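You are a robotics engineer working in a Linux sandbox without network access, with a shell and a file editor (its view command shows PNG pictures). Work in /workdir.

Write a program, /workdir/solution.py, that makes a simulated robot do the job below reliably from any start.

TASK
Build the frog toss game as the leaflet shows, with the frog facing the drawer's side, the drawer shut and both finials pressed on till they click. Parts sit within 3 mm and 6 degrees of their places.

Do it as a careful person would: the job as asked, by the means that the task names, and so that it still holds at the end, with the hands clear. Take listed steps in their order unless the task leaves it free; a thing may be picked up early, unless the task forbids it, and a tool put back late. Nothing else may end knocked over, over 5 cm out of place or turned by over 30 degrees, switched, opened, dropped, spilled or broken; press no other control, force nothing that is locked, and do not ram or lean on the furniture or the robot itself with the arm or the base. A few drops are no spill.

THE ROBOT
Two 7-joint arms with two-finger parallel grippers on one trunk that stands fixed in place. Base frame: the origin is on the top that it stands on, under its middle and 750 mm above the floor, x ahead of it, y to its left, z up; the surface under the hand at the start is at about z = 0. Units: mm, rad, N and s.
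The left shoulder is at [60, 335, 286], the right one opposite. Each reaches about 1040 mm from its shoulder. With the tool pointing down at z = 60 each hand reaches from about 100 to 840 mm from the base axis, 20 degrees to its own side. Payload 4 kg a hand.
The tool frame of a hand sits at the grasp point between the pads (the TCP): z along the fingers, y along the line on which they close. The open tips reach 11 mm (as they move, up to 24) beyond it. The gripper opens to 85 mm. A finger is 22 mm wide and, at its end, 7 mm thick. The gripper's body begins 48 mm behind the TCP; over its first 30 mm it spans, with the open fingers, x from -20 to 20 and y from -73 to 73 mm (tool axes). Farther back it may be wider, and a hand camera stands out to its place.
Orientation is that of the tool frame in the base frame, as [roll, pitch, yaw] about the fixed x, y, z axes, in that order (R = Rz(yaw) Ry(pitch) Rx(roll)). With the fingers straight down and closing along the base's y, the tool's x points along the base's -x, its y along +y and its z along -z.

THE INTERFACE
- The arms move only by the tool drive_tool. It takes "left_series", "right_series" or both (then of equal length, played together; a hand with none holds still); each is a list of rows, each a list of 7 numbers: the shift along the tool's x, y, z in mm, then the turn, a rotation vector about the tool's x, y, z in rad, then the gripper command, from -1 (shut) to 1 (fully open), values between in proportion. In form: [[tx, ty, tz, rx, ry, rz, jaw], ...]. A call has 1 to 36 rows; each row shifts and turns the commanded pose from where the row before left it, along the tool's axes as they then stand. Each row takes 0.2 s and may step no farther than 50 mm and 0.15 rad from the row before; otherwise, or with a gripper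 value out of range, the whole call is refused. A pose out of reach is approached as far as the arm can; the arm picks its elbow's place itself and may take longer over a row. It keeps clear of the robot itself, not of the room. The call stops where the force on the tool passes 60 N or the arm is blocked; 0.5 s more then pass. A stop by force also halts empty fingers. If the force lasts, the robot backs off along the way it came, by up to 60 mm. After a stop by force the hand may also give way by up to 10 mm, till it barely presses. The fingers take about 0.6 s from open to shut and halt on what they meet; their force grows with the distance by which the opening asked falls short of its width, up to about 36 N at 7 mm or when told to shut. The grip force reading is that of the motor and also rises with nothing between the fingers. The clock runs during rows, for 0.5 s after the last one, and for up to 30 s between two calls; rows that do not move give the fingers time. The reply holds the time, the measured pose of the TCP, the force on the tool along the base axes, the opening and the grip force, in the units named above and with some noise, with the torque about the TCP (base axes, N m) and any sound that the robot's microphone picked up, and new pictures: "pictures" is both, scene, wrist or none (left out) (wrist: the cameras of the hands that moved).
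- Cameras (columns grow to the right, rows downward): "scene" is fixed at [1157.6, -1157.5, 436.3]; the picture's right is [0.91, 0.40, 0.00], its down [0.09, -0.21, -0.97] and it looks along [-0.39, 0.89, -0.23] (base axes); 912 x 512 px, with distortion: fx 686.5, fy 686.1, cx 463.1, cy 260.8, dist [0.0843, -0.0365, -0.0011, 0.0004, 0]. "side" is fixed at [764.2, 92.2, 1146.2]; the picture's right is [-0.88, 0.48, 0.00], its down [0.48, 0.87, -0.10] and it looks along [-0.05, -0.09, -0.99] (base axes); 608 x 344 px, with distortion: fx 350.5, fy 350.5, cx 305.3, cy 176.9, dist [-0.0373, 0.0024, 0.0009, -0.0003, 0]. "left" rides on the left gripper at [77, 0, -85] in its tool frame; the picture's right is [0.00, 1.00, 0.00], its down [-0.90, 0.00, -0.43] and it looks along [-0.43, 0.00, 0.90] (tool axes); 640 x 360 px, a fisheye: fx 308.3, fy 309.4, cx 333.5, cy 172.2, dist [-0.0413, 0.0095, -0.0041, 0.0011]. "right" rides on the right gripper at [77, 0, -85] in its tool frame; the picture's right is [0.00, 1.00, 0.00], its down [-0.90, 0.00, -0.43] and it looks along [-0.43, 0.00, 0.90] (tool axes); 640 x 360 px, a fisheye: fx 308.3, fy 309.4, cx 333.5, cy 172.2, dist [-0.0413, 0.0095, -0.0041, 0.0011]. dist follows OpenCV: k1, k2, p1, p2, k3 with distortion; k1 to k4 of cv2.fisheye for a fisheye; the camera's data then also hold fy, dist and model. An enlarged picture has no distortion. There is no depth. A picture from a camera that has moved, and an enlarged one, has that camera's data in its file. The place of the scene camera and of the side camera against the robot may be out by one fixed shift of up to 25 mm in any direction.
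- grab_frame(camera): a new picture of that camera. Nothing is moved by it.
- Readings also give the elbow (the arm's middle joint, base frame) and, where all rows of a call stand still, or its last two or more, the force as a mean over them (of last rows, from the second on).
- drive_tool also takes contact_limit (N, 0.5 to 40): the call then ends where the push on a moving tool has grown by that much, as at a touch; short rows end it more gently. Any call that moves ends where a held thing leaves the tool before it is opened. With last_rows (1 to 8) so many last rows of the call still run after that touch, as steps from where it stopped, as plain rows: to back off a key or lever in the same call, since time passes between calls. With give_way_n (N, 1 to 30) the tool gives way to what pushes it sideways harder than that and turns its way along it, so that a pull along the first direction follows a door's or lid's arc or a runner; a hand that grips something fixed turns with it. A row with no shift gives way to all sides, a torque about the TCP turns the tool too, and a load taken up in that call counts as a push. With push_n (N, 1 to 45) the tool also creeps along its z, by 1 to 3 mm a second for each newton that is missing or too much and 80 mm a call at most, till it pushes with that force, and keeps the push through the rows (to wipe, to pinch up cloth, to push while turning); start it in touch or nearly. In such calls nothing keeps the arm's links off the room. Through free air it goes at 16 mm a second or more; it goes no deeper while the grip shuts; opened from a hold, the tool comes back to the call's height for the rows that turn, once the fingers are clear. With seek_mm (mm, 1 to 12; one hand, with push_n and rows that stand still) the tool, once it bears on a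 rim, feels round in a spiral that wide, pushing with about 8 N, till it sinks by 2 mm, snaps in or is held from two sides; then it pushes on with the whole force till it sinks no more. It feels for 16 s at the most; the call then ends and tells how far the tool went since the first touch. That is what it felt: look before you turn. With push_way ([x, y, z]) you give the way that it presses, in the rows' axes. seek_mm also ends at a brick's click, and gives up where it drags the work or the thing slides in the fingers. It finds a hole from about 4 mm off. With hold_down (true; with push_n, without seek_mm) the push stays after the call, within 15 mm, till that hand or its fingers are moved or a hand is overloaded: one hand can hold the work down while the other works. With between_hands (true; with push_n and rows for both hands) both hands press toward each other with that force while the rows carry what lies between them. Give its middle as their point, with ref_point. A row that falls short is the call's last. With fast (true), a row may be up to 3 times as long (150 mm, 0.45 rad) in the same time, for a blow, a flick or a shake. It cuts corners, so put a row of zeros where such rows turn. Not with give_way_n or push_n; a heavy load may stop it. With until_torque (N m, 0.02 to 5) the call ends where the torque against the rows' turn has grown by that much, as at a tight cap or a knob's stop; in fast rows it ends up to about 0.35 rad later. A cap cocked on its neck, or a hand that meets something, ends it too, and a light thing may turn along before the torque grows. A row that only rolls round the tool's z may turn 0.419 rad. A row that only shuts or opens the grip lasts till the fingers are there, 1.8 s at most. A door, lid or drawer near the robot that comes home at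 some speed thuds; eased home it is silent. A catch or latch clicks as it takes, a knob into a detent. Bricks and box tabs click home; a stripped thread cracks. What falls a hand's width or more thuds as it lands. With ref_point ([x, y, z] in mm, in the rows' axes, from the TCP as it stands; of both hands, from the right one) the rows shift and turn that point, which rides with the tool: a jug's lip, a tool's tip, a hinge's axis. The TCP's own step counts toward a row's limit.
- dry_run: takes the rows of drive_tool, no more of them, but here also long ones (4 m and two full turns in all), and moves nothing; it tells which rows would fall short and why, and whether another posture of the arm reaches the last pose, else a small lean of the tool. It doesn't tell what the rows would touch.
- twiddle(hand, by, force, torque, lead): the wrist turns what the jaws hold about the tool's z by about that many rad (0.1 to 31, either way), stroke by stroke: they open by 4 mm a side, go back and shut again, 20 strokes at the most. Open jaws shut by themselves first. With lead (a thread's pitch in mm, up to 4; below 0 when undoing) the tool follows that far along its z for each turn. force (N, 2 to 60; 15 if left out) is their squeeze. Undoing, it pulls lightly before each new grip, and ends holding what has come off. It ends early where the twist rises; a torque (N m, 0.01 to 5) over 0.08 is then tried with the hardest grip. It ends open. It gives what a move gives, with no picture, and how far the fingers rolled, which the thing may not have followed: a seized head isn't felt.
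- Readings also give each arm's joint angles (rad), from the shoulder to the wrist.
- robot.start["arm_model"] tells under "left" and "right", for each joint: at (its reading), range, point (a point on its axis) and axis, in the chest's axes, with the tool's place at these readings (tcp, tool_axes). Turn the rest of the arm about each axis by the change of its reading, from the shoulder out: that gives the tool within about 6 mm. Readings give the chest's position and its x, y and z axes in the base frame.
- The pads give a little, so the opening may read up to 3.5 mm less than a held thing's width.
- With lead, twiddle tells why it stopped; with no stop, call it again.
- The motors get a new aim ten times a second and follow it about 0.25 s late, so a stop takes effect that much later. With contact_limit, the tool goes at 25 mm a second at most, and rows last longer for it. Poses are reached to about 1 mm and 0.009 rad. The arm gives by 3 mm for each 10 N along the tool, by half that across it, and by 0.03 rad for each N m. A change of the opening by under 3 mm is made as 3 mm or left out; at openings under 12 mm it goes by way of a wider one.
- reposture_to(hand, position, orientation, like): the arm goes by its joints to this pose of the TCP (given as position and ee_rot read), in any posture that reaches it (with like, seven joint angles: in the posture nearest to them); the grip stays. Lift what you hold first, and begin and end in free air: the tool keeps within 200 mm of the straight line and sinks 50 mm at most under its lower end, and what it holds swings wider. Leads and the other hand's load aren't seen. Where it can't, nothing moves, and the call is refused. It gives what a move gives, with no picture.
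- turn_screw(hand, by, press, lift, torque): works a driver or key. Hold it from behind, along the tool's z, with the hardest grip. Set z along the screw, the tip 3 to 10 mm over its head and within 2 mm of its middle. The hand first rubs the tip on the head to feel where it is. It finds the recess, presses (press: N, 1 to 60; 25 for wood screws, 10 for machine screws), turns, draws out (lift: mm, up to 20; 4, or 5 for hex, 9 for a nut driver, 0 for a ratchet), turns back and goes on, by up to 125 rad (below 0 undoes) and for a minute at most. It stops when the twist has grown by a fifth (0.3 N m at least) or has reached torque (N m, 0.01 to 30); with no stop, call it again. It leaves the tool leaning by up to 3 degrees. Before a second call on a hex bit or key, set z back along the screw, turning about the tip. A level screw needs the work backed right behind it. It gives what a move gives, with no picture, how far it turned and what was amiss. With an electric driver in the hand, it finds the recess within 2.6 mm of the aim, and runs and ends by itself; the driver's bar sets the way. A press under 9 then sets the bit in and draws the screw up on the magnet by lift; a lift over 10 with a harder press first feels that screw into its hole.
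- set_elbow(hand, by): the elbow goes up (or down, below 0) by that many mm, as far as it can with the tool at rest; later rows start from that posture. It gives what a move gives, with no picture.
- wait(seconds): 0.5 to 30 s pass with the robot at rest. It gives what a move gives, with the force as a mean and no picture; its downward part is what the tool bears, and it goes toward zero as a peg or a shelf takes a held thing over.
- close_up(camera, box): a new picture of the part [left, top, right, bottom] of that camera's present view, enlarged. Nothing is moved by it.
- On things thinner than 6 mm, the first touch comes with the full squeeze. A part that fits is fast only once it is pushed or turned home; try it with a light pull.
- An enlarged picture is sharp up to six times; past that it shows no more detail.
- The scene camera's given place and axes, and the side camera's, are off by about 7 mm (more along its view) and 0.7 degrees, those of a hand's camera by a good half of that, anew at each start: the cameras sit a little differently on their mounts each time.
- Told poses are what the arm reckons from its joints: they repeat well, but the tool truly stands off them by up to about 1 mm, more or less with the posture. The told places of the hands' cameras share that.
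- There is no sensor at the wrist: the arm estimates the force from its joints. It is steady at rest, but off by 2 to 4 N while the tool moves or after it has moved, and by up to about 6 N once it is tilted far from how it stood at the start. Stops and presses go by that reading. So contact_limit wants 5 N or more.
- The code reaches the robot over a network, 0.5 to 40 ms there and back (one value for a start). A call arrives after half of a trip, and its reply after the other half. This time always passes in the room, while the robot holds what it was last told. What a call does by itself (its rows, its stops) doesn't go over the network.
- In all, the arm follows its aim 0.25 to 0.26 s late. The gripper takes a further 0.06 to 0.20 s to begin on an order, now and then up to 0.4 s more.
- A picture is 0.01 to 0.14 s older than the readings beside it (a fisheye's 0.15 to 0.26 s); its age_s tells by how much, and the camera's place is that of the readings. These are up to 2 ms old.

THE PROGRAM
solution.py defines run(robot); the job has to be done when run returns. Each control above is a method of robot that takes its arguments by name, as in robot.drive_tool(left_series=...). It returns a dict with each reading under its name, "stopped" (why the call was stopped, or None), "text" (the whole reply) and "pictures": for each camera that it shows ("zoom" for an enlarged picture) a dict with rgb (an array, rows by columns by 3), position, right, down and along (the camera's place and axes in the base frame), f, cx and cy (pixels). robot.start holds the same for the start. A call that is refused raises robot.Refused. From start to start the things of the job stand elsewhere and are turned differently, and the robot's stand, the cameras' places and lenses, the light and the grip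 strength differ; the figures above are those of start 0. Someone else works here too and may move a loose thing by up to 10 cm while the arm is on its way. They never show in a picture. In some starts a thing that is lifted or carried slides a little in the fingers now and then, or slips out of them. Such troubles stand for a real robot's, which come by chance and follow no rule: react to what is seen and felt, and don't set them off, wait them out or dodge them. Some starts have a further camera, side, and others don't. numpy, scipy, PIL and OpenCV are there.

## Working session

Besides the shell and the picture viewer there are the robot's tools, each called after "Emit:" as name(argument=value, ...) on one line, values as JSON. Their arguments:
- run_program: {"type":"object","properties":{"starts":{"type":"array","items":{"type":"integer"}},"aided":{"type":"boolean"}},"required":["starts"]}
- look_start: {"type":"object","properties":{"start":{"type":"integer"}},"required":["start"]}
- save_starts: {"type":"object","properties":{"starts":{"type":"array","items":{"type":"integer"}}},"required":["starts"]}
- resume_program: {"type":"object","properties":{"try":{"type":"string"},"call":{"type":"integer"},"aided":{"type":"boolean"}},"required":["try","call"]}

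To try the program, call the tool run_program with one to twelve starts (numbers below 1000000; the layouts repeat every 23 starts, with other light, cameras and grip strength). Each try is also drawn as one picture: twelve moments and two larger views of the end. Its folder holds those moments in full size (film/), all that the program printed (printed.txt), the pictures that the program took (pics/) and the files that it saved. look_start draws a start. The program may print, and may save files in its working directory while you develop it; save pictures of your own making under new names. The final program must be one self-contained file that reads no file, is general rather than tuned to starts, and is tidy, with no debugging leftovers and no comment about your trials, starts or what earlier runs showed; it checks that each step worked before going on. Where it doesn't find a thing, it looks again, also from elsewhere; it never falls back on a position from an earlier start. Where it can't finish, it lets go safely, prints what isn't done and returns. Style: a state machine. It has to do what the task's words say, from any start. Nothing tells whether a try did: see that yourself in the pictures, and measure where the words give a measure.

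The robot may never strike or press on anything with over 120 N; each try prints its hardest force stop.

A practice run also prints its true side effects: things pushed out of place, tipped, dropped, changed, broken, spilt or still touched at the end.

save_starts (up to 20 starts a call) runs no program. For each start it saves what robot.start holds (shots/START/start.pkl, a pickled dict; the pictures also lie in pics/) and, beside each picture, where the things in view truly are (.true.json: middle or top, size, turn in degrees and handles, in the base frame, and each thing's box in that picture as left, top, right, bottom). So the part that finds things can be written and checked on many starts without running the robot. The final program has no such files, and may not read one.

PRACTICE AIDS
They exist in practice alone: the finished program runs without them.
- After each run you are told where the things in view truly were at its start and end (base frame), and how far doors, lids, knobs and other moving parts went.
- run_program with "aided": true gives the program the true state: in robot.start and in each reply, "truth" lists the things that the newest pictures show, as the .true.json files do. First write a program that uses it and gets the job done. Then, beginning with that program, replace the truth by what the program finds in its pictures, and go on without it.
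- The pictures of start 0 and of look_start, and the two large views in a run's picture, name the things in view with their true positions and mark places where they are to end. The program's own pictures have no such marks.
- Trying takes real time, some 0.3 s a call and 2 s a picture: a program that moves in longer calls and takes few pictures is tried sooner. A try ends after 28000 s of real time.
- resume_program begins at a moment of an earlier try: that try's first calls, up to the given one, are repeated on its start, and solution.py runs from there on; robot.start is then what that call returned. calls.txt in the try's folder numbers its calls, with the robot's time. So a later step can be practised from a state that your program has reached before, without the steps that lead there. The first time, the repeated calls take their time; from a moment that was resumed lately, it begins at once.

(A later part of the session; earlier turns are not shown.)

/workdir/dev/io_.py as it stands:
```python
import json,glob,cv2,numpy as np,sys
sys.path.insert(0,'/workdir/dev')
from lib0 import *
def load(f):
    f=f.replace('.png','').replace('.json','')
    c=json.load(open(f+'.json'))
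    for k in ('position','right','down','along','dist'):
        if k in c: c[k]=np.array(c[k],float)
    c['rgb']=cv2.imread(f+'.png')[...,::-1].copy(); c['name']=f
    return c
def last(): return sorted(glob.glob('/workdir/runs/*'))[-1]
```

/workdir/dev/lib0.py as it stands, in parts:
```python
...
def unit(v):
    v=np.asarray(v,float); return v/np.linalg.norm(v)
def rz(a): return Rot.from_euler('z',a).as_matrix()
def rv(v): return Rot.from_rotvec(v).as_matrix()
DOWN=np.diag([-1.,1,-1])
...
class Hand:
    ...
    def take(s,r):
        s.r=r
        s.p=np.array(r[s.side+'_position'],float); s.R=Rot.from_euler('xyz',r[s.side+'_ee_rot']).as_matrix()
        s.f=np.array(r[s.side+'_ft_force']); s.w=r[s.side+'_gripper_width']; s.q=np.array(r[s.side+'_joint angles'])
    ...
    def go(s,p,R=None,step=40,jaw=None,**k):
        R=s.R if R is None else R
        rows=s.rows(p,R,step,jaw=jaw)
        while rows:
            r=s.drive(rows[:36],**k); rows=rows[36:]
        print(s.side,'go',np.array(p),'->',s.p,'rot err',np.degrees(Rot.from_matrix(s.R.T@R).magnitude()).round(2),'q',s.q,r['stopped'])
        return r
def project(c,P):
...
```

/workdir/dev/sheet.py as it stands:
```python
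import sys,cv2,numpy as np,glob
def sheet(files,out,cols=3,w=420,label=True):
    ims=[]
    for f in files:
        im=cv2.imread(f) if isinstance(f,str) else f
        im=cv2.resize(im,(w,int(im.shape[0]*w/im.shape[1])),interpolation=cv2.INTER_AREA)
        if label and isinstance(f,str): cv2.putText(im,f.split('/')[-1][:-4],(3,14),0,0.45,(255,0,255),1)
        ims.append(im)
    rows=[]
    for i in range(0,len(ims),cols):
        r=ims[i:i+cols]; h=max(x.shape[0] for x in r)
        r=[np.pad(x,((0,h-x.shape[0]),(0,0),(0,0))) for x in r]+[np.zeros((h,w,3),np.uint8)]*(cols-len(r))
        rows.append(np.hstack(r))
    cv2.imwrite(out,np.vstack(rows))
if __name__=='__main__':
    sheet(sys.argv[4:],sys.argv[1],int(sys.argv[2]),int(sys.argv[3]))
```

Emit:
run_program(starts=[0], aided=true)

```text
start 0: the program ran to its end; ended at 11 s after 17 calls; force stops 0; side effects: none; picture: runs/007_start0/film.png
truly, at the start (base frame, mm): frog game cabinet middle [558.0, 54.0, 48.0], turned 105.0 degrees; short post middle [510.0, 260.0, 40.0], turned 90.0 degrees; short post middle [515.0, 301.0, 38.0], turned 5.0 degrees; tall post middle [635.0, 260.0, 77.0], turned 90.0 degrees; tall post middle [700.0, 260.0, 77.0], turned 90.0 degrees; back board middle [610.0, 455.0, 61.0], turned 180.0 degrees; front rail middle [610.0, 413.0, 23.0], turned 180.0 degrees; side fence middle [645.0, 371.0, 58.0], turned 180.0 degrees; side fence middle [645.0, 329.0, 58.0], turned 180.0 degrees; brass bridge middle [728.0, -381.0, 27.0], turned -81.0 degrees; brass bridge middle [686.0, -226.0, 31.0], turned 155.0 degrees; brass frog middle [683.0, -173.0, 40.0], turned 88.0 degrees; paddle wheel middle [613.0, -221.0, 30.0], turned 88.0 degrees; token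 drawer middle [502.0, -247.0, 30.0], turned 88.0 degrees; finial middle [597.0, -396.0, 12.0], turned -4.0 degrees; finial middle [611.0, -301.0, 20.0], turned 88.0 degrees
truly, at the end (base frame, mm): frog game cabinet middle [558.0, 54.0, 48.0], turned 105.0 degrees; short post middle [510.0, 260.0, 40.0], turned 90.0 degrees; short post middle [515.0, 301.0, 38.0], turned 5.0 degrees; tall post middle [635.0, 260.0, 77.0], turned 90.0 degrees; tall post middle [700.0, 260.0, 77.0], turned 90.0 degrees; back board middle [610.0, 455.0, 61.0], turned 180.0 degrees; front rail middle [610.0, 413.0, 23.0], turned 180.0 degrees; side fence middle [645.0, 371.0, 58.0], turned 180.0 degrees; side fence middle [645.0, 329.0, 58.0], turned 180.0 degrees; brass bridge middle [728.0, -381.0, 27.0], turned -81.0 degrees; brass bridge middle [686.0, -226.0, 31.0], turned 155.0 degrees; brass frog middle [683.0, -173.0, 40.0], turned 88.0 degrees; paddle wheel middle [613.0, -221.0, 30.0], turned 88.0 degrees; token drawer middle [502.0, -247.0, 30.0], turned 88.0 degrees; finial middle [597.0, -396.0, 12.0], turned -4.0 degrees; finial middle [611.0, -301.0, 20.0], turned 88.0 degrees
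[{'name': 'frog game cabinet', 'centre': [558.0, 54.0, 48.0], 'size': [260.0, 190.0, 96.0], 'yaw': 105.0, 'tilt': 0, 'foot_top_z': [0.0, 96.0]}, {'name': 'short post', 'centre': [510.0, 260.0, 40.0], 'size': [22.0, 22.0, 60.0], 'yaw': 90.0, 'tilt': 0, 'foot_top_z': [10.0, 70.0]}, {'name': 'short post', 'centre': [515.0, 301.0, 38.0], 'size': [22.0, 22.0, 60.0], 'yaw': 5.0, 'tilt': 0, 'foot_top_z': [8.0, 68.0]}]
right go [ 400 -400  400] -> [ 400.  -400.3  399.9] rot err 0.11 q [-1.21  0.27 -1.31  1.45  0.26  1.62  3.06] None
left go [420  60 400] -> [419.3  60.2 400.1] rot err 0.21 q [ 0.48  0.34 -0.25  1.16  0.09  1.65  0.93] None
left go [420  60 400] -> [420.4  60.4 400.4] rot err 0.13 q [ 0.66  0.33  0.03  1.16 -0.01  1.66 -0.63] None
left go [370  10 350] -> [369.9   9.9 351.1] rot err 0.29 q [ 0.59  0.62 -0.03  0.97 -0.28  1.95 -0.67] None
```

```bash
cd /workdir; cat > dev/m1.py <<'E'
from io_ import *
d=last()
cs=[load(f) for f in sorted(glob.glob(d+'/pics/*zoom.png'))]
c0=cs[0]; C=c0['position']
n=unit([-0.87,-0.05,-0.5]); r=unit(np.cross(n,[0,0,1])); dn=np.cross(n,r)
W,H,f=1600,1300,1250
u,v=np.meshgrid(np.arange(W)-W/2,np.arange(H)-250)
D=(u[...,None]*r+v[...,None]*dn+f*n).reshape(-1,3)
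out=np.zeros((H,W,3),np.uint8)
for c in cs:
    uv=project(c,C+D).reshape(H,W,2).astype(np.float32)
    h,w=c['rgb'].shape[:2]
    m=(uv[...,0]>0)&(uv[...,0]<w-1)&(uv[...,1]>0)&(uv[...,1]<h-1)
    out[m]=cv2.remap(c['rgb'],uv[...,0],uv[...,1],cv2.INTER_LINEAR)[m]
cv2.imwrite('/workdir/view/a.png',out[...,::-1])
E
python3 dev/m1.py
```

```text
(no output)
```

View /workdir/view/a.png

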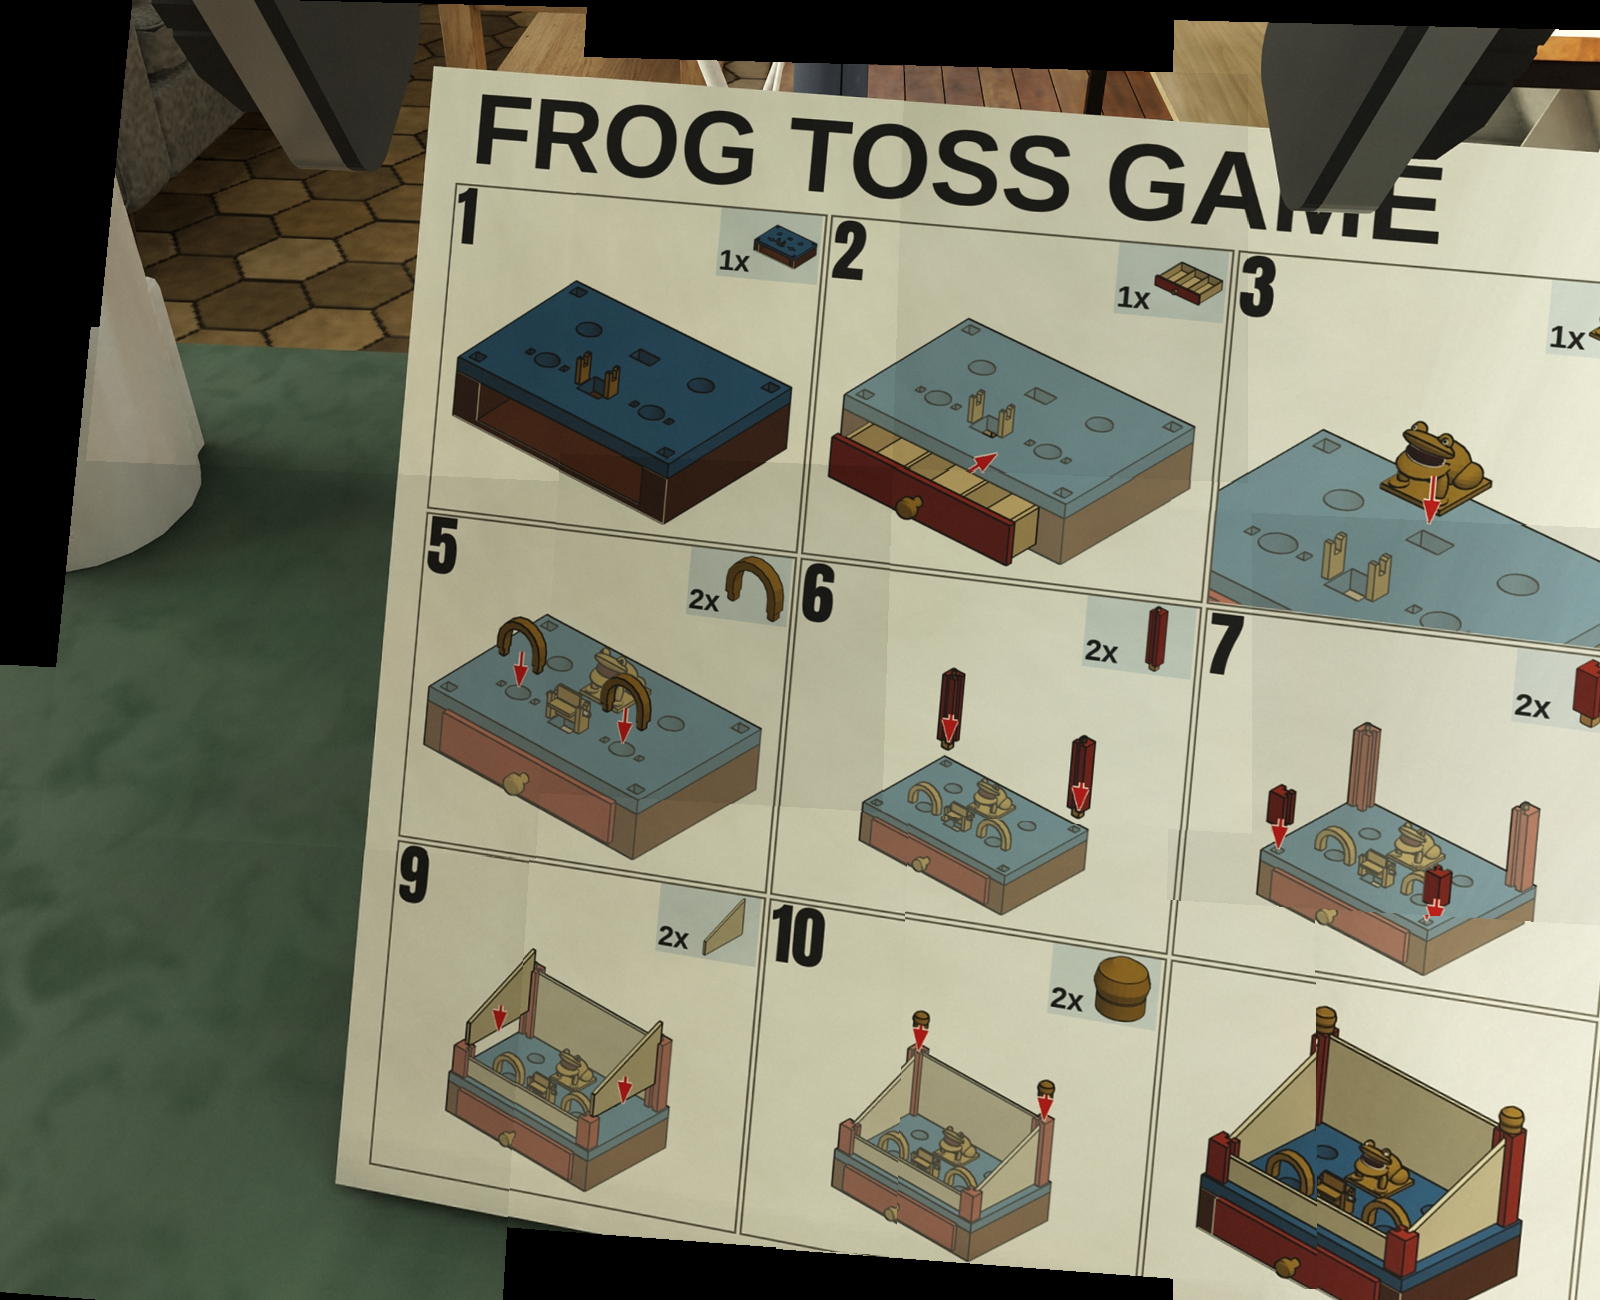

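```bash
cd /workdir; sed -i 's/np.arange(W)-W\/2/np.arange(W)+350/; s/W,H,f=1600,1300,1250/W,H,f=1000,1400,1250/' dev/m1.py; python3 dev/m1.py; for f in runs/007_start0/pics/*zoom.json; do cat $f; echo; done | head -6
```

```text
{"position": [478.5, 9.7, 388.7], "right": [-0.0039, -1.0, 0.004], "down": [-0.5918, 0.0055, 0.8061], "along": [-0.8061, 0.0008, -0.5918], "f": 1380.1, "cx": 983.2, "cy": 974.0, "age_s": 0.235}
{"position": [478.6, 9.7, 388.6], "right": [-0.0038, -1.0, 0.004], "down": [-0.5916, 0.0055, 0.8062], "along": [-0.8062, 0.0006, -0.5916], "f": 1626.0, "cx": 573.4, "cy": 1027.0, "age_s": 0.251}
{"position": [478.6, 9.8, 388.5], "right": [-0.0036, -1.0, 0.0041], "down": [-0.5915, 0.0055, 0.8063], "along": [-0.8063, 0.0005, -0.5915], "f": 1629.7, "cx": 78.5, "cy": 1027.9, "age_s": 0.258}
{"position": [478.6, 9.8, 388.5], "right": [-0.0035, -1.0, 0.0041], "down": [-0.5914, 0.0054, 0.8064], "along": [-0.8064, 0.0004, -0.5914], "f": 1392.1, "cx": -336.6, "cy": 977.9, "age_s": 0.231}
{"position": [478.6, 9.8, 388.4], "right": [-0.0035, -1.0, 0.0042], "down": [-0.5913, 0.0054, 0.8064], "along": [-0.8064, 0.0003, -0.5913], "f": 1602.3, "cx": 1030.0, "cy": 592.6, "age_s": 0.227}
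{"position": [478.6, 9.9, 388.4], "right": [-0.0035, -1.0, 0.0042], "down": [-0.5913, 0.0055, 0.8065], "along": [-0.8065, 0.0002, -0.5913], "f": 1946.3, "cx": 597.2, "cy": 620.7, "age_s": 0.244}
```

View /workdir/view/a.png

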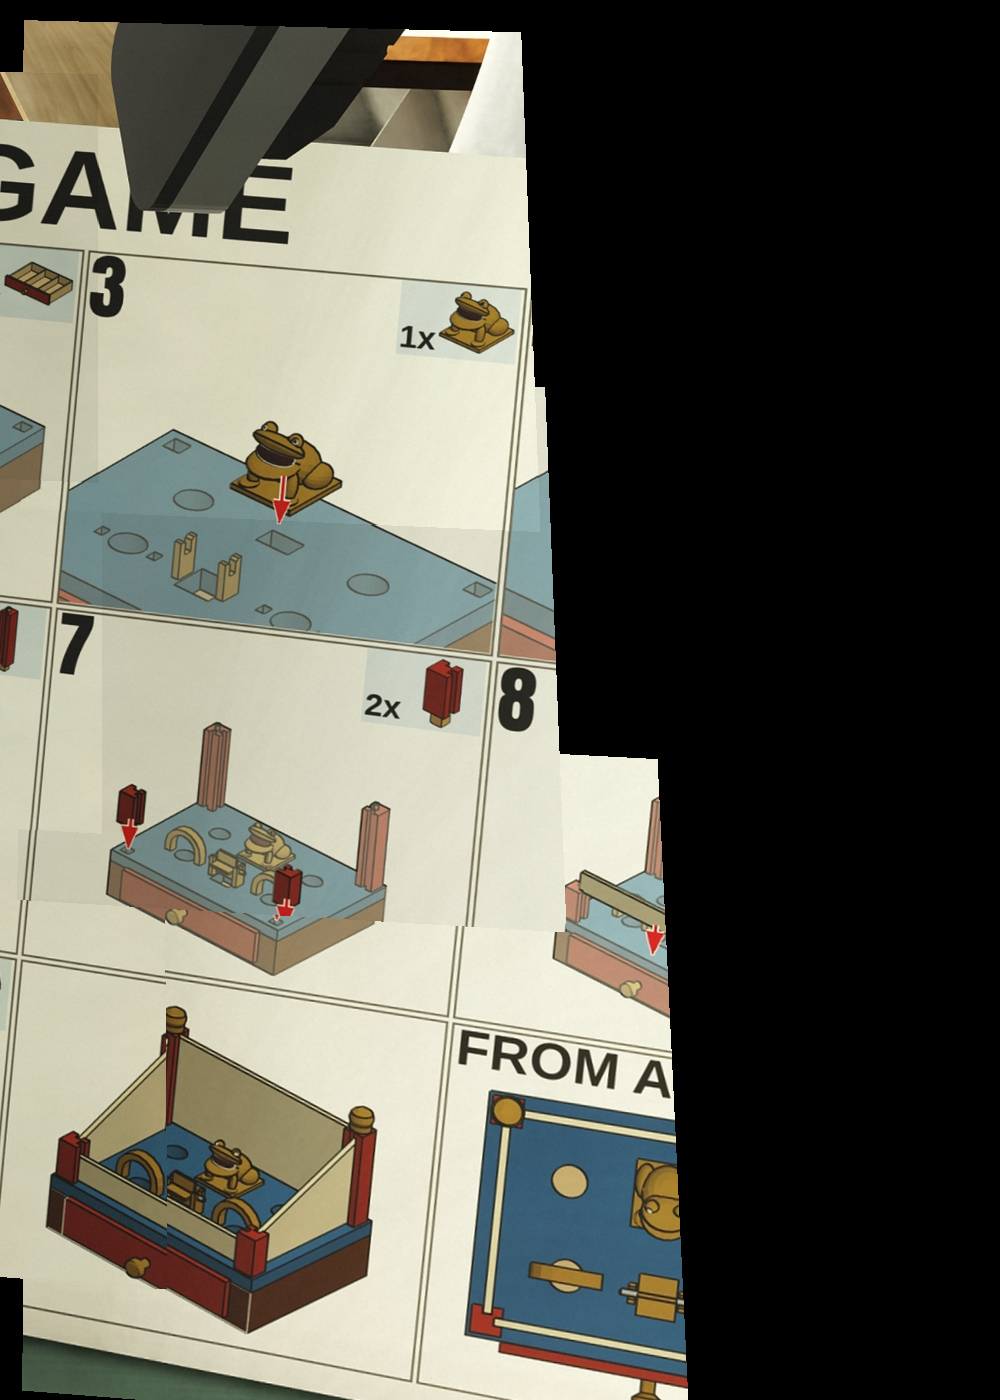

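```bash
cd /workdir; cat >> dev/lib0.py <<'E'
CAM_P=np.array([77.,0,-85]); CAM_A=np.array([-0.4275,0,0.904])
def zoom(robot,h,P,size):
    """close-up of a cube of this size round P"""
    c=dict(robot.start['pictures'][h.side]); a=h.R@CAM_A; r=h.R[:,1]
    c.update(position=h.p+h.R@CAM_P,along=a,right=r,down=np.cross(a,r))
    uv=project(c,P)[0]; k=size/2*c['f']/np.linalg.norm(P-c['position'])
    box=[max(0,uv[0]-k),max(0,uv[1]-k),min(640,uv[0]+k),min(360,uv[1]+k)]
    return robot.close_up(camera=h.side,box=[int(b) for b in box])['pictures']['zoom']
def view(P,yaw,dist,tilt=0,off=-8):
    """tool pose whose camera sees P at this distance; off = angle from the camera axis toward the fingers"""
    R=rz(np.radians(yaw))@rv([0,-np.radians(tilt),0])@DOWN
    t=np.radians(25.3+off); d=R@np.array([-np.sin(t),0,np.cos(t)])
    return np.asarray(P,float)-dist*d-R@CAM_P,R
def look(robot,h,P,yaw,dist,tilt=0,off=-8):
    p,R=view(P,yaw,dist,tilt,off); h.go(p,R); h.take(robot.wait(seconds=1.0))
E
cat > dev/t1.py <<'E'
def run(robot):
    L=Hand(robot,'left'); R=Hand(robot,'right')
    R.go([400,-400,400])
    C=np.array([558,54,96.]); Rc=rz(np.radians(105))
    def cab(x,y,z=0): return C+Rc@np.array([x,y,z])
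    for yaw in (15,105,195,285):
        look(robot,L,C,yaw,330,-5,-12)
        robot.grab_frame(camera='left')
        zoom(robot,L,C,330)
        for x in (-85,0,85):
            for y in (-45,45): zoom(robot,L,cab(x,y),115)
    look(robot,L,cab(0,-95,-40),195,300,30)
    zoom(robot,L,cab(0,-95,-40),300)
    zoom(robot,L,cab(100,-95,-40),120)
    zoom(robot,L,cab(-100,-95,-40),120)
    zoom(robot,L,cab(0,-40,15),70)
E
cat dev/lib0.py dev/t1.py > solution.py
```

```text
(no output)
```

Emit:
run_program(starts=[0])

```text
start 0: the program ran to its end; ended at 24 s after 47 calls; force stops 0; side effects: none; picture: runs/008_start0/film.png
truly, at the start (base frame, mm): frog game cabinet middle [558.0, 54.0, 48.0], turned 105.0 degrees; short post middle [510.0, 260.0, 40.0], turned 90.0 degrees; short post middle [515.0, 301.0, 38.0], turned 5.0 degrees; tall post middle [635.0, 260.0, 77.0], turned 90.0 degrees; tall post middle [700.0, 260.0, 77.0], turned 90.0 degrees; back board middle [610.0, 455.0, 61.0], turned 180.0 degrees; front rail middle [610.0, 413.0, 23.0], turned 180.0 degrees; side fence middle [645.0, 371.0, 58.0], turned 180.0 degrees; side fence middle [645.0, 329.0, 58.0], turned 180.0 degrees; brass bridge middle [728.0, -381.0, 27.0], turned -81.0 degrees; brass bridge middle [686.0, -226.0, 31.0], turned 155.0 degrees; brass frog middle [683.0, -173.0, 40.0], turned 88.0 degrees; paddle wheel middle [613.0, -221.0, 30.0], turned 88.0 degrees; token drawer middle [502.0, -247.0, 30.0], turned 88.0 degrees; finial middle [597.0, -396.0, 12.0], turned -4.0 degrees; finial middle [611.0, -301.0, 20.0], turned 88.0 degrees
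truly, at the end (base frame, mm): frog game cabinet middle [558.0, 54.0, 48.0], turned 105.0 degrees; short post middle [510.0, 260.0, 40.0], turned 90.0 degrees; short post middle [515.0, 301.0, 38.0], turned 5.0 degrees; tall post middle [635.0, 260.0, 77.0], turned 90.0 degrees; tall post middle [700.0, 260.0, 77.0], turned 90.0 degrees; back board middle [610.0, 455.0, 61.0], turned 180.0 degrees; front rail middle [610.0, 413.0, 23.0], turned 180.0 degrees; side fence middle [645.0, 371.0, 58.0], turned 180.0 degrees; side fence middle [645.0, 329.0, 58.0], turned 180.0 degrees; brass bridge middle [728.0, -381.0, 27.0], turned -81.0 degrees; brass bridge middle [686.0, -226.0, 31.0], turned 155.0 degrees; brass frog middle [683.0, -173.0, 40.0], turned 88.0 degrees; paddle wheel middle [613.0, -221.0, 30.0], turned 88.0 degrees; token drawer middle [502.0, -247.0, 30.0], turned 88.0 degrees; finial middle [597.0, -396.0, 12.0], turned -4.0 degrees; finial middle [611.0, -301.0, 20.0], turned 88.0 degrees
right go [ 400 -400  400] -> [ 400.2 -399.6  400.2] rot err 0.0 q [-1.2   0.27 -1.31  1.45  0.26  1.62  3.06] None
left go [578.92  59.61 331.16] -> [578.7  59.2 330.8] rot err 0.09 q [ 0.35  0.8  -0.34  0.61  0.18  1.82  2.32] None
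left go [552.39  74.92 331.16] -> [553.1  75.7 331.6] rot err 0.23 q [ 0.4   0.56 -0.07  1.02 -0.03  1.51  0.85] None
left go [537.08  48.39 331.16] -> [537.2  47.5 331.4] rot err 0.29 q [ 0.73  0.56  0.32  1.04 -0.11  1.5  -0.72] None
left go [563.61  33.08 331.16] -> [563.7  33.  330.9] rot err 0.3 q [ 0.74  0.8   0.59  0.64 -0.35  1.83 -2.21] None
left go [757.26 107.39 224.34] -> [632.3  59.7 292.7] rot err 61.51 q [ 0.39  1.08  0.38  0.11 -0.51  2.06 -1.7 ] None
```

```bash
cd /workdir; d=$(ls -d runs/*|tail -1); ls $d/pics | grep png | tr '\n' ' '; python3 dev/sheet.py view/a.png 4 380 $(ls $d/pics/*.png | grep -v 000_ | sed -n '1,8p;33,36p')
```

```text
000_left.png 000_right.png 000_scene.png 000_side.png 005_left.png 006_zoom.png 007_zoom.png 008_zoom.png 009_zoom.png 010_zoom.png 011_zoom.png 012_zoom.png 015_left.png 016_zoom.png 017_zoom.png 018_zoom.png 019_zoom.png 020_zoom.png 021_zoom.png 023_zoom.png 026_left.png 027_zoom.png 028_zoom.png 029_zoom.png 030_zoom.png 031_zoom.png 032_zoom.png 033_zoom.png 037_left.png 038_zoom.png 039_zoom.png 040_zoom.png 041_zoom.png 042_zoom.png 043_zoom.png 044_zoom.png 047_zoom.png 048_zoom.png 049_zoom.png 051_zoom.png 
```

View /workdir/view/a.png

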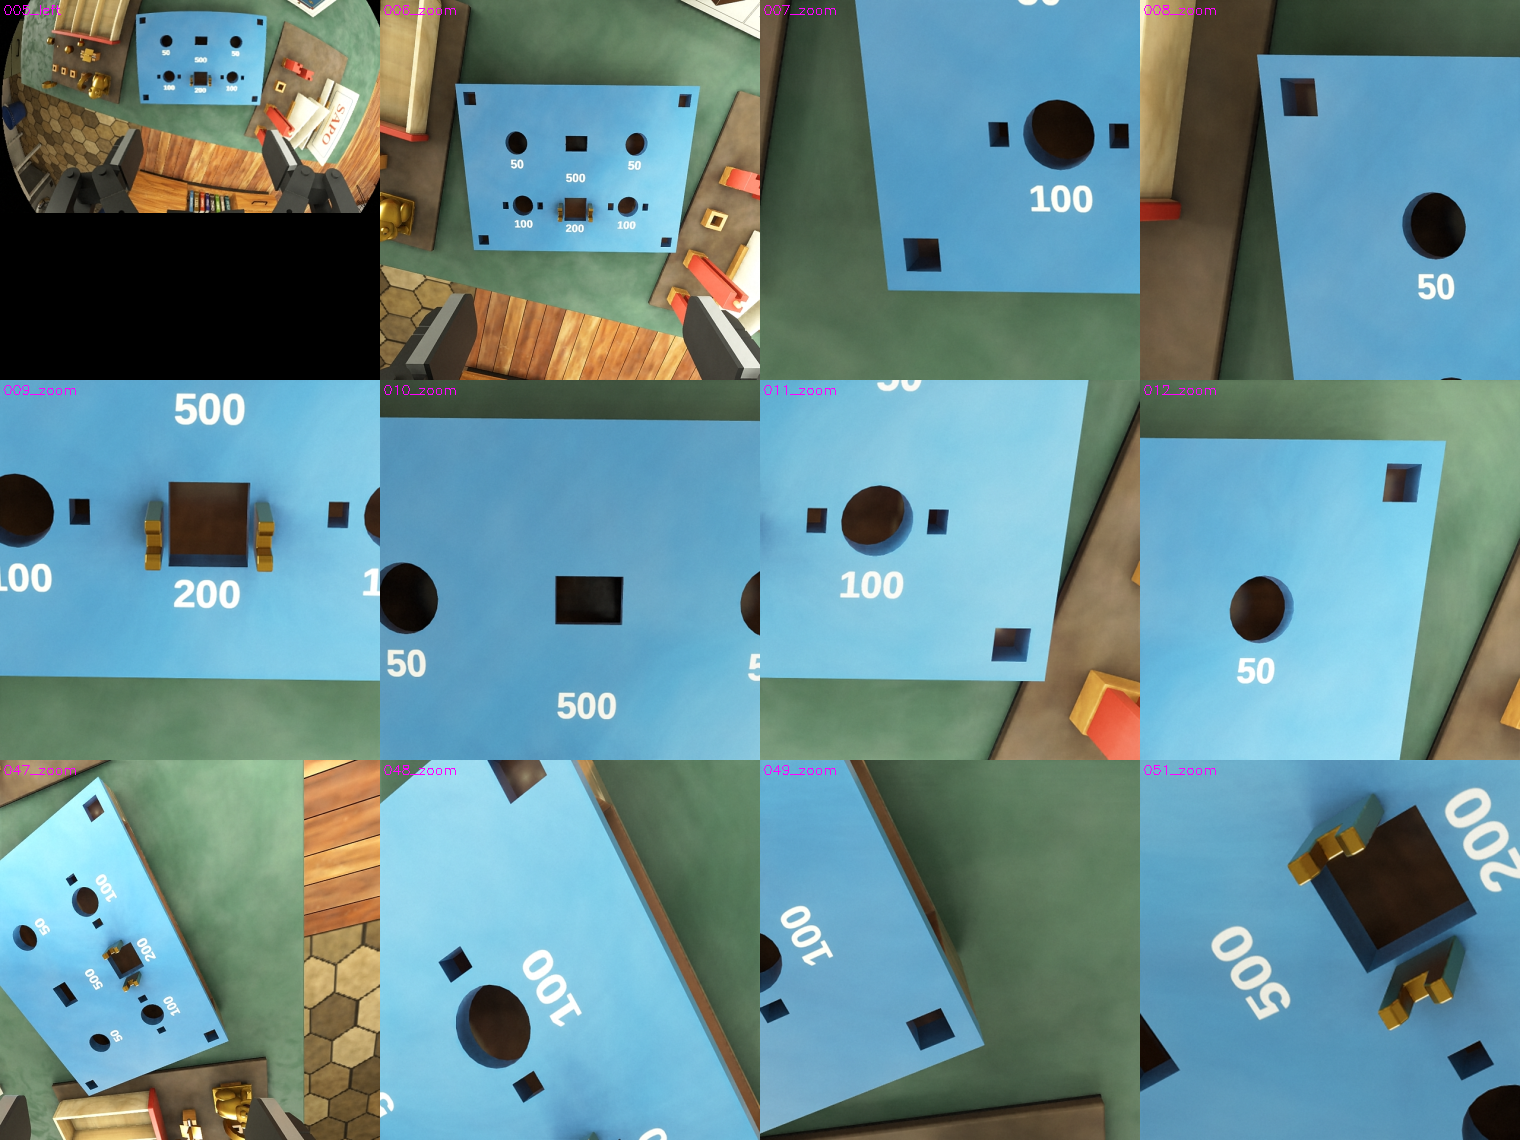

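```bash
cd /workdir; python3 - <<'E'
import sys; sys.path.insert(0,'dev')
from sheet import sheet
import cv2
ims=[]
for i in range(23):
    im=cv2.imread(f'shots/{i}/pics/000_right.png')[20:340,60:580].copy(); cv2.putText(im,str(i),(5,30),0,1,(255,0,255),2); ims.append(im)
sheet(ims[:20],'view/a.png',4,400)
E
```

```text
(no output)
```

View /workdir/view/a.png

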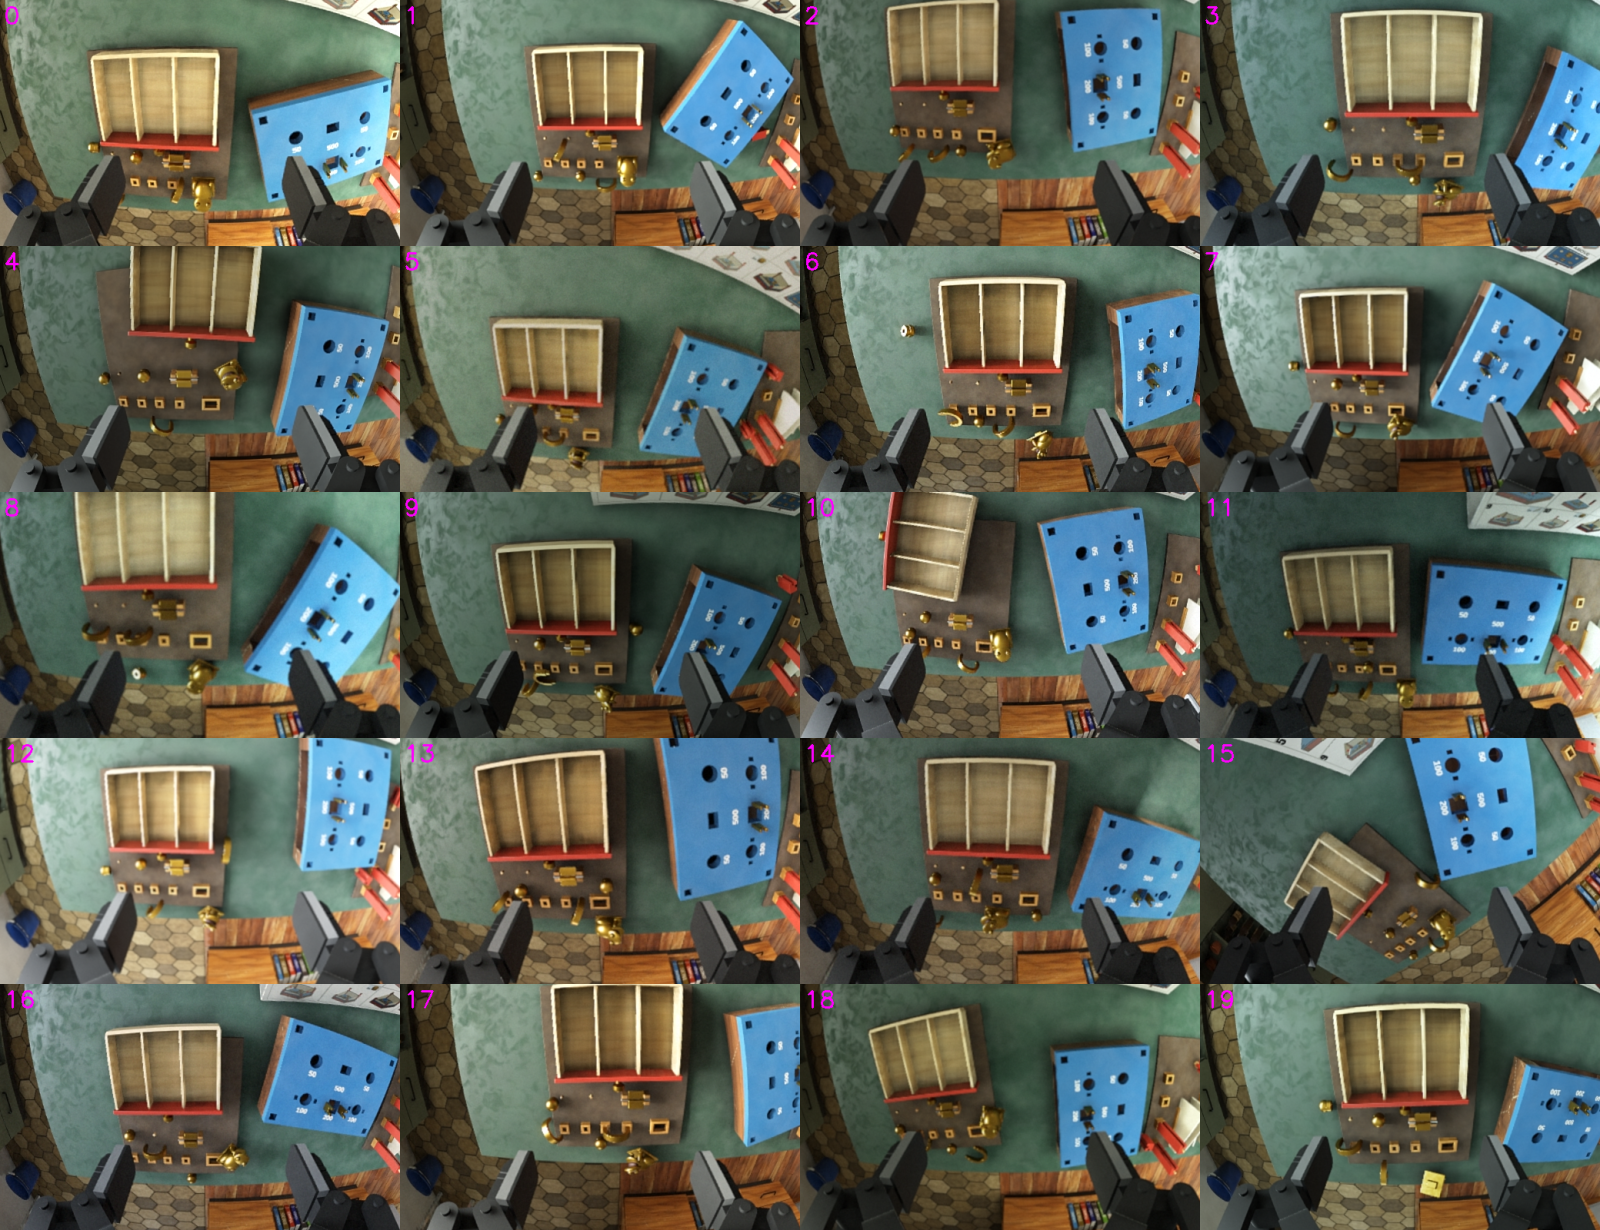

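```bash
cd /workdir
python3 - <<'E'
import pickle,numpy as np
from scipy.spatial.transform import Rotation as Rot
np.set_printoptions(precision=3,suppress=True,linewidth=150)
for st in (0,5,15):
  s=pickle.load(open(f'shots/{st}/start.pkl','rb'))
  for side in ('left','right'):
    m=s['arm_model'][side]
    P=np.array(m['point']);A=np.array(m['axis']);t=np.array(m['tcp']);T=np.array(m['tool_axes']).T
    # go to zero
    for i in range(7):
        R=Rot.from_rotvec(-m['at'][i]*A[i]/np.linalg.norm(A[i])).as_matrix(); o=P[i].copy()
        P[i+1:]=(P[i+1:]-o)@R.T+o; A[i+1:]=A[i+1:]@R.T; t=R@(t-o)+o; T=R@T
    print(st,side,P.round(1).tolist(),A.round(2).tolist(),t,T.round(2).tolist())
E
```

```text
0 left [[60.0, 330.0, -128.3], [60.0, 335.4, 0.0], [60.0, 341.7, 210.4], [59.9, 335.3, 420.8], [59.9, 329.0, 629.3], [59.9, 328.8, 735.2], [59.9, 328.7, 902.7]] [[0.0, 0.0, -1.0], [-0.0, 1.0, 0.0], [-0.0, 0.0, 1.0], [-0.0, 1.0, -0.0], [0.0, -0.0, 1.0], [-0.0, 1.0, 0.0], [0.0, 0.0, 1.0]] [  59.91   328.723 1044.715] [[-1.0, 0.0, 0.0], [-0.0, -1.0, 0.0], [0.0, 0.0, 1.0]]
0 right [[60.0, -330.0, -128.3], [60.0, -335.3, 0.0], [60.0, -341.7, 210.4], [60.0, -335.4, 420.8], [59.9, -328.9, 629.2], [59.9, -328.8, 735.2], [60.0, -328.7, 902.6]] [[0.0, 0.0, 1.0], [-0.0, 1.0, 0.0], [0.0, -0.0, -1.0], [-0.0, 1.0, 0.0], [0.0, 0.0, -1.0], [0.0, 1.0, 0.0], [0.0, -0.0, -1.0]] [  59.925 -328.639 1044.669] [[-1.0, -0.0, -0.0], [0.0, -1.0, 0.0], [-0.0, -0.0, 1.0]]
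5 left [[60.0, 330.0, -128.3], [60.0, 335.4, 0.0], [60.0, 341.8, 210.4], [59.9, 335.4, 420.8], [59.9, 329.0, 629.2], [59.9, 328.8, 735.2], [59.9, 328.7, 902.7]] [[0.0, 0.0, -1.0], [0.0, 1.0, 0.0], [-0.0, -0.0, 1.0], [-0.0, 1.0, -0.0], [-0.0, 0.0, 1.0], [-0.0, 1.0, -0.0], [-0.0, 0.0, 1.0]] [  59.874  328.776 1044.692] [[-1.0, 0.0, -0.0], [-0.0, -1.0, 0.0], [-0.0, 0.0, 1.0]]
5 right [[60.0, -330.0, -128.3], [60.0, -335.4, 0.0], [60.0, -341.7, 210.4], [60.1, -335.3, 420.8], [60.0, -329.0, 629.2], [60.0, -328.8, 735.1], [60.0, -328.7, 902.6]] [[0.0, 0.0, 1.0], [-0.0, 1.0, 0.0], [0.0, 0.0, -1.0], [-0.0, 1.0, 0.0], [-0.0, 0.0, -1.0], [-0.0, 1.0, 0.0], [0.0, 0.0, -1.0]] [  60.035 -328.718 1044.601] [[-1.0, 0.0, -0.0], [-0.0, -1.0, -0.0], [-0.0, -0.0, 1.0]]
15 left [[60.0, 330.0, -128.3], [60.0, 335.4, -0.0], [60.0, 341.8, 210.4], [60.0, 335.3, 420.8], [60.0, 328.9, 629.2], [59.9, 328.8, 735.1], [59.9, 328.6, 902.6]] [[0.0, 0.0, -1.0], [-0.0, 1.0, 0.0], [-0.0, -0.0, 1.0], [-0.0, 1.0, 0.0], [-0.0, -0.0, 1.0], [-0.0, 1.0, 0.0], [-0.0, -0.0, 1.0]] [  59.765  328.625 1044.605] [[-1.0, 0.0, -0.0], [-0.0, -1.0, -0.0], [-0.0, -0.0, 1.0]]
15 right [[60.0, -330.0, -128.3], [60.0, -335.3, -0.0], [60.0, -341.8, 210.4], [60.1, -335.4, 420.9], [60.1, -329.0, 629.2], [60.2, -328.8, 735.2], [60.2, -328.7, 902.6]] [[0.0, 0.0, 1.0], [-0.0, 1.0, 0.0], [-0.0, 0.0, -1.0], [0.0, 1.0, 0.0], [-0.0, -0.0, -1.0], [0.0, 1.0, -0.0], [-0.0, -0.0, -1.0]] [  60.238 -328.591 1044.718] [[-1.0, -0.0, 0.0], [0.0, -1.0, 0.0], [0.0, 0.0, 1.0]]
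```

```bash
cd /workdir; cat > dev/t1.py <<'E'
def run(robot):
    L=Hand(robot,'left'); R=Hand(robot,'right')
    T={}
    for t in robot.start['truth']: T.setdefault(t['name'],[]).append(np.array(t['centre']))
    def scene(P,size):
        c=robot.start['pictures']['scene']; uv=project(c,P)[0]; k=size/2*c['f']/np.linalg.norm(P-c['position'])
        robot.close_up(camera='scene',box=[int(uv[0]-k),int(uv[1]-k*.56),int(uv[0]+k),int(uv[1]+k*.56)])
    scene(np.array([660,-220,30.]),200); scene(np.array([650,-340,20.]),200); scene(np.array([640,260,80.]),350); scene(np.array([650,80,70.]),300)
    L.go([400,350,350])
    C=np.array([660,-220,25.])
    for yaw,tilt in ((0,20),(-90,0),(-180,-10),(-270,0),(-270,35)):
        look(robot,R,C,yaw,200,tilt,-5)
        print('call',yaw)
        zoom(robot,R,T['brass frog'][0],95)
        zoom(robot,R,T['paddle wheel'][0],75)
        zoom(robot,R,np.array([686,-226,31.]),75)
        zoom(robot,R,np.array([611,-301,20.]),60)
        zoom(robot,R,np.array([650,-300,20.]),200)
E
cat dev/lib0.py dev/t1.py > solution.py
```

```text
(no output)
```

Emit:
run_program(starts=[0], aided=true)

```text
start 0: the program ran to its end; ended at 24 s after 40 calls; force stops 0; side effects: none; picture: runs/009_start0/film.png
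truly, at the start (base frame, mm): frog game cabinet middle [558.0, 54.0, 48.0], turned 105.0 degrees; short post middle [510.0, 260.0, 40.0], turned 90.0 degrees; short post middle [515.0, 301.0, 38.0], turned 5.0 degrees; tall post middle [635.0, 260.0, 77.0], turned 90.0 degrees; tall post middle [700.0, 260.0, 77.0], turned 90.0 degrees; back board middle [610.0, 455.0, 61.0], turned 180.0 degrees; front rail middle [610.0, 413.0, 23.0], turned 180.0 degrees; side fence middle [645.0, 371.0, 58.0], turned 180.0 degrees; side fence middle [645.0, 329.0, 58.0], turned 180.0 degrees; brass bridge middle [728.0, -381.0, 27.0], turned -81.0 degrees; brass bridge middle [686.0, -226.0, 31.0], turned 155.0 degrees; brass frog middle [683.0, -173.0, 40.0], turned 88.0 degrees; paddle wheel middle [613.0, -221.0, 30.0], turned 88.0 degrees; token drawer middle [502.0, -247.0, 30.0], turned 88.0 degrees; finial middle [597.0, -396.0, 12.0], turned -4.0 degrees; finial middle [611.0, -301.0, 20.0], turned 88.0 degrees
truly, at the end (base frame, mm): frog game cabinet middle [558.0, 54.0, 48.0], turned 105.0 degrees; short post middle [510.0, 260.0, 40.0], turned 90.0 degrees; short post middle [515.0, 301.0, 38.0], turned 5.0 degrees; tall post middle [635.0, 260.0, 77.0], turned 90.0 degrees; tall post middle [700.0, 260.0, 77.0], turned 90.0 degrees; back board middle [610.0, 455.0, 61.0], turned 180.0 degrees; front rail middle [610.0, 413.0, 23.0], turned 180.0 degrees; side fence middle [645.0, 371.0, 58.0], turned 180.0 degrees; side fence middle [645.0, 329.0, 58.0], turned 180.0 degrees; brass bridge middle [728.0, -381.0, 27.0], turned -81.0 degrees; brass bridge middle [686.0, -226.0, 31.0], turned 155.0 degrees; brass frog middle [683.0, -173.0, 40.0], turned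 88.0 degrees; paddle wheel middle [613.0, -221.0, 30.0], turned 88.0 degrees; token drawer middle [502.0, -247.0, 30.0], turned 88.0 degrees; finial middle [597.0, -396.0, 12.0], turned -4.0 degrees; finial middle [611.0, -301.0, 20.0], turned 88.0 degrees
left go [400 350 350] -> [399.6 350.2 350.4] rot err 0.17 q [-0.93  0.16 -1.    1.62  0.13  1.44  3.06] None
right go [ 632.07 -220.    124.  ] -> [ 631.9 -219.7  124.1] rot err 0.43 q [-0.08  0.69 -0.49  1.67  0.72  0.62  2.34] None
call 0
right go [ 660.   -227.61  127.58] -> [ 660.  -228.1  127.1] rot err 0.22 q [ 0.06  0.88 -0.23  1.1   0.19  1.18  1.28] None
call -90
right go [ 634.69 -220.    124.7 ] -> [ 635.4 -219.8  124.7] rot err 0.24 q [ 0.32  0.71  0.2   1.47 -0.14  0.81 -0.1 ] None
call -180
right go [ 660.   -212.39  127.58] -> [ 659.8 -212.8  126.9] rot err 0.37 q [ 0.44  0.91  0.56  1.11 -0.46  1.25 -1.49] None
call -270
right go [ 660.   -272.6   113.39] -> [ 660.9 -272.1  113.9] rot err 0.22 q [-0.08  0.96  0.25  1.17 -0.83  1.32 -0.99] None
call -270
```

```bash
cd /workdir; d=$(ls -d runs/*|tail -1); ls $d/pics | grep png | tr '\n' ' '; python3 dev/sheet.py view/a.png 5 320 $(ls $d/pics/*.png | grep -v 000_ | sed -n '5,$p');  python3 dev/sheet.py view/b.png 2 800 $(ls $d/pics/*.png | grep -v 000_ | sed -n '1,4p')
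```

```text
000_left.png 000_right.png 000_scene.png 000_side.png 001_zoom.png 002_zoom.png 003_zoom.png 004_zoom.png 009_zoom.png 010_zoom.png 011_zoom.png 012_zoom.png 013_zoom.png 016_zoom.png 017_zoom.png 018_zoom.png 019_zoom.png 020_zoom.png 024_zoom.png 025_zoom.png 026_zoom.png 027_zoom.png 028_zoom.png 032_zoom.png 033_zoom.png 034_zoom.png 035_zoom.png 036_zoom.png 039_zoom.png 040_zoom.png 041_zoom.png 042_zoom.png 043_zoom.png 
```

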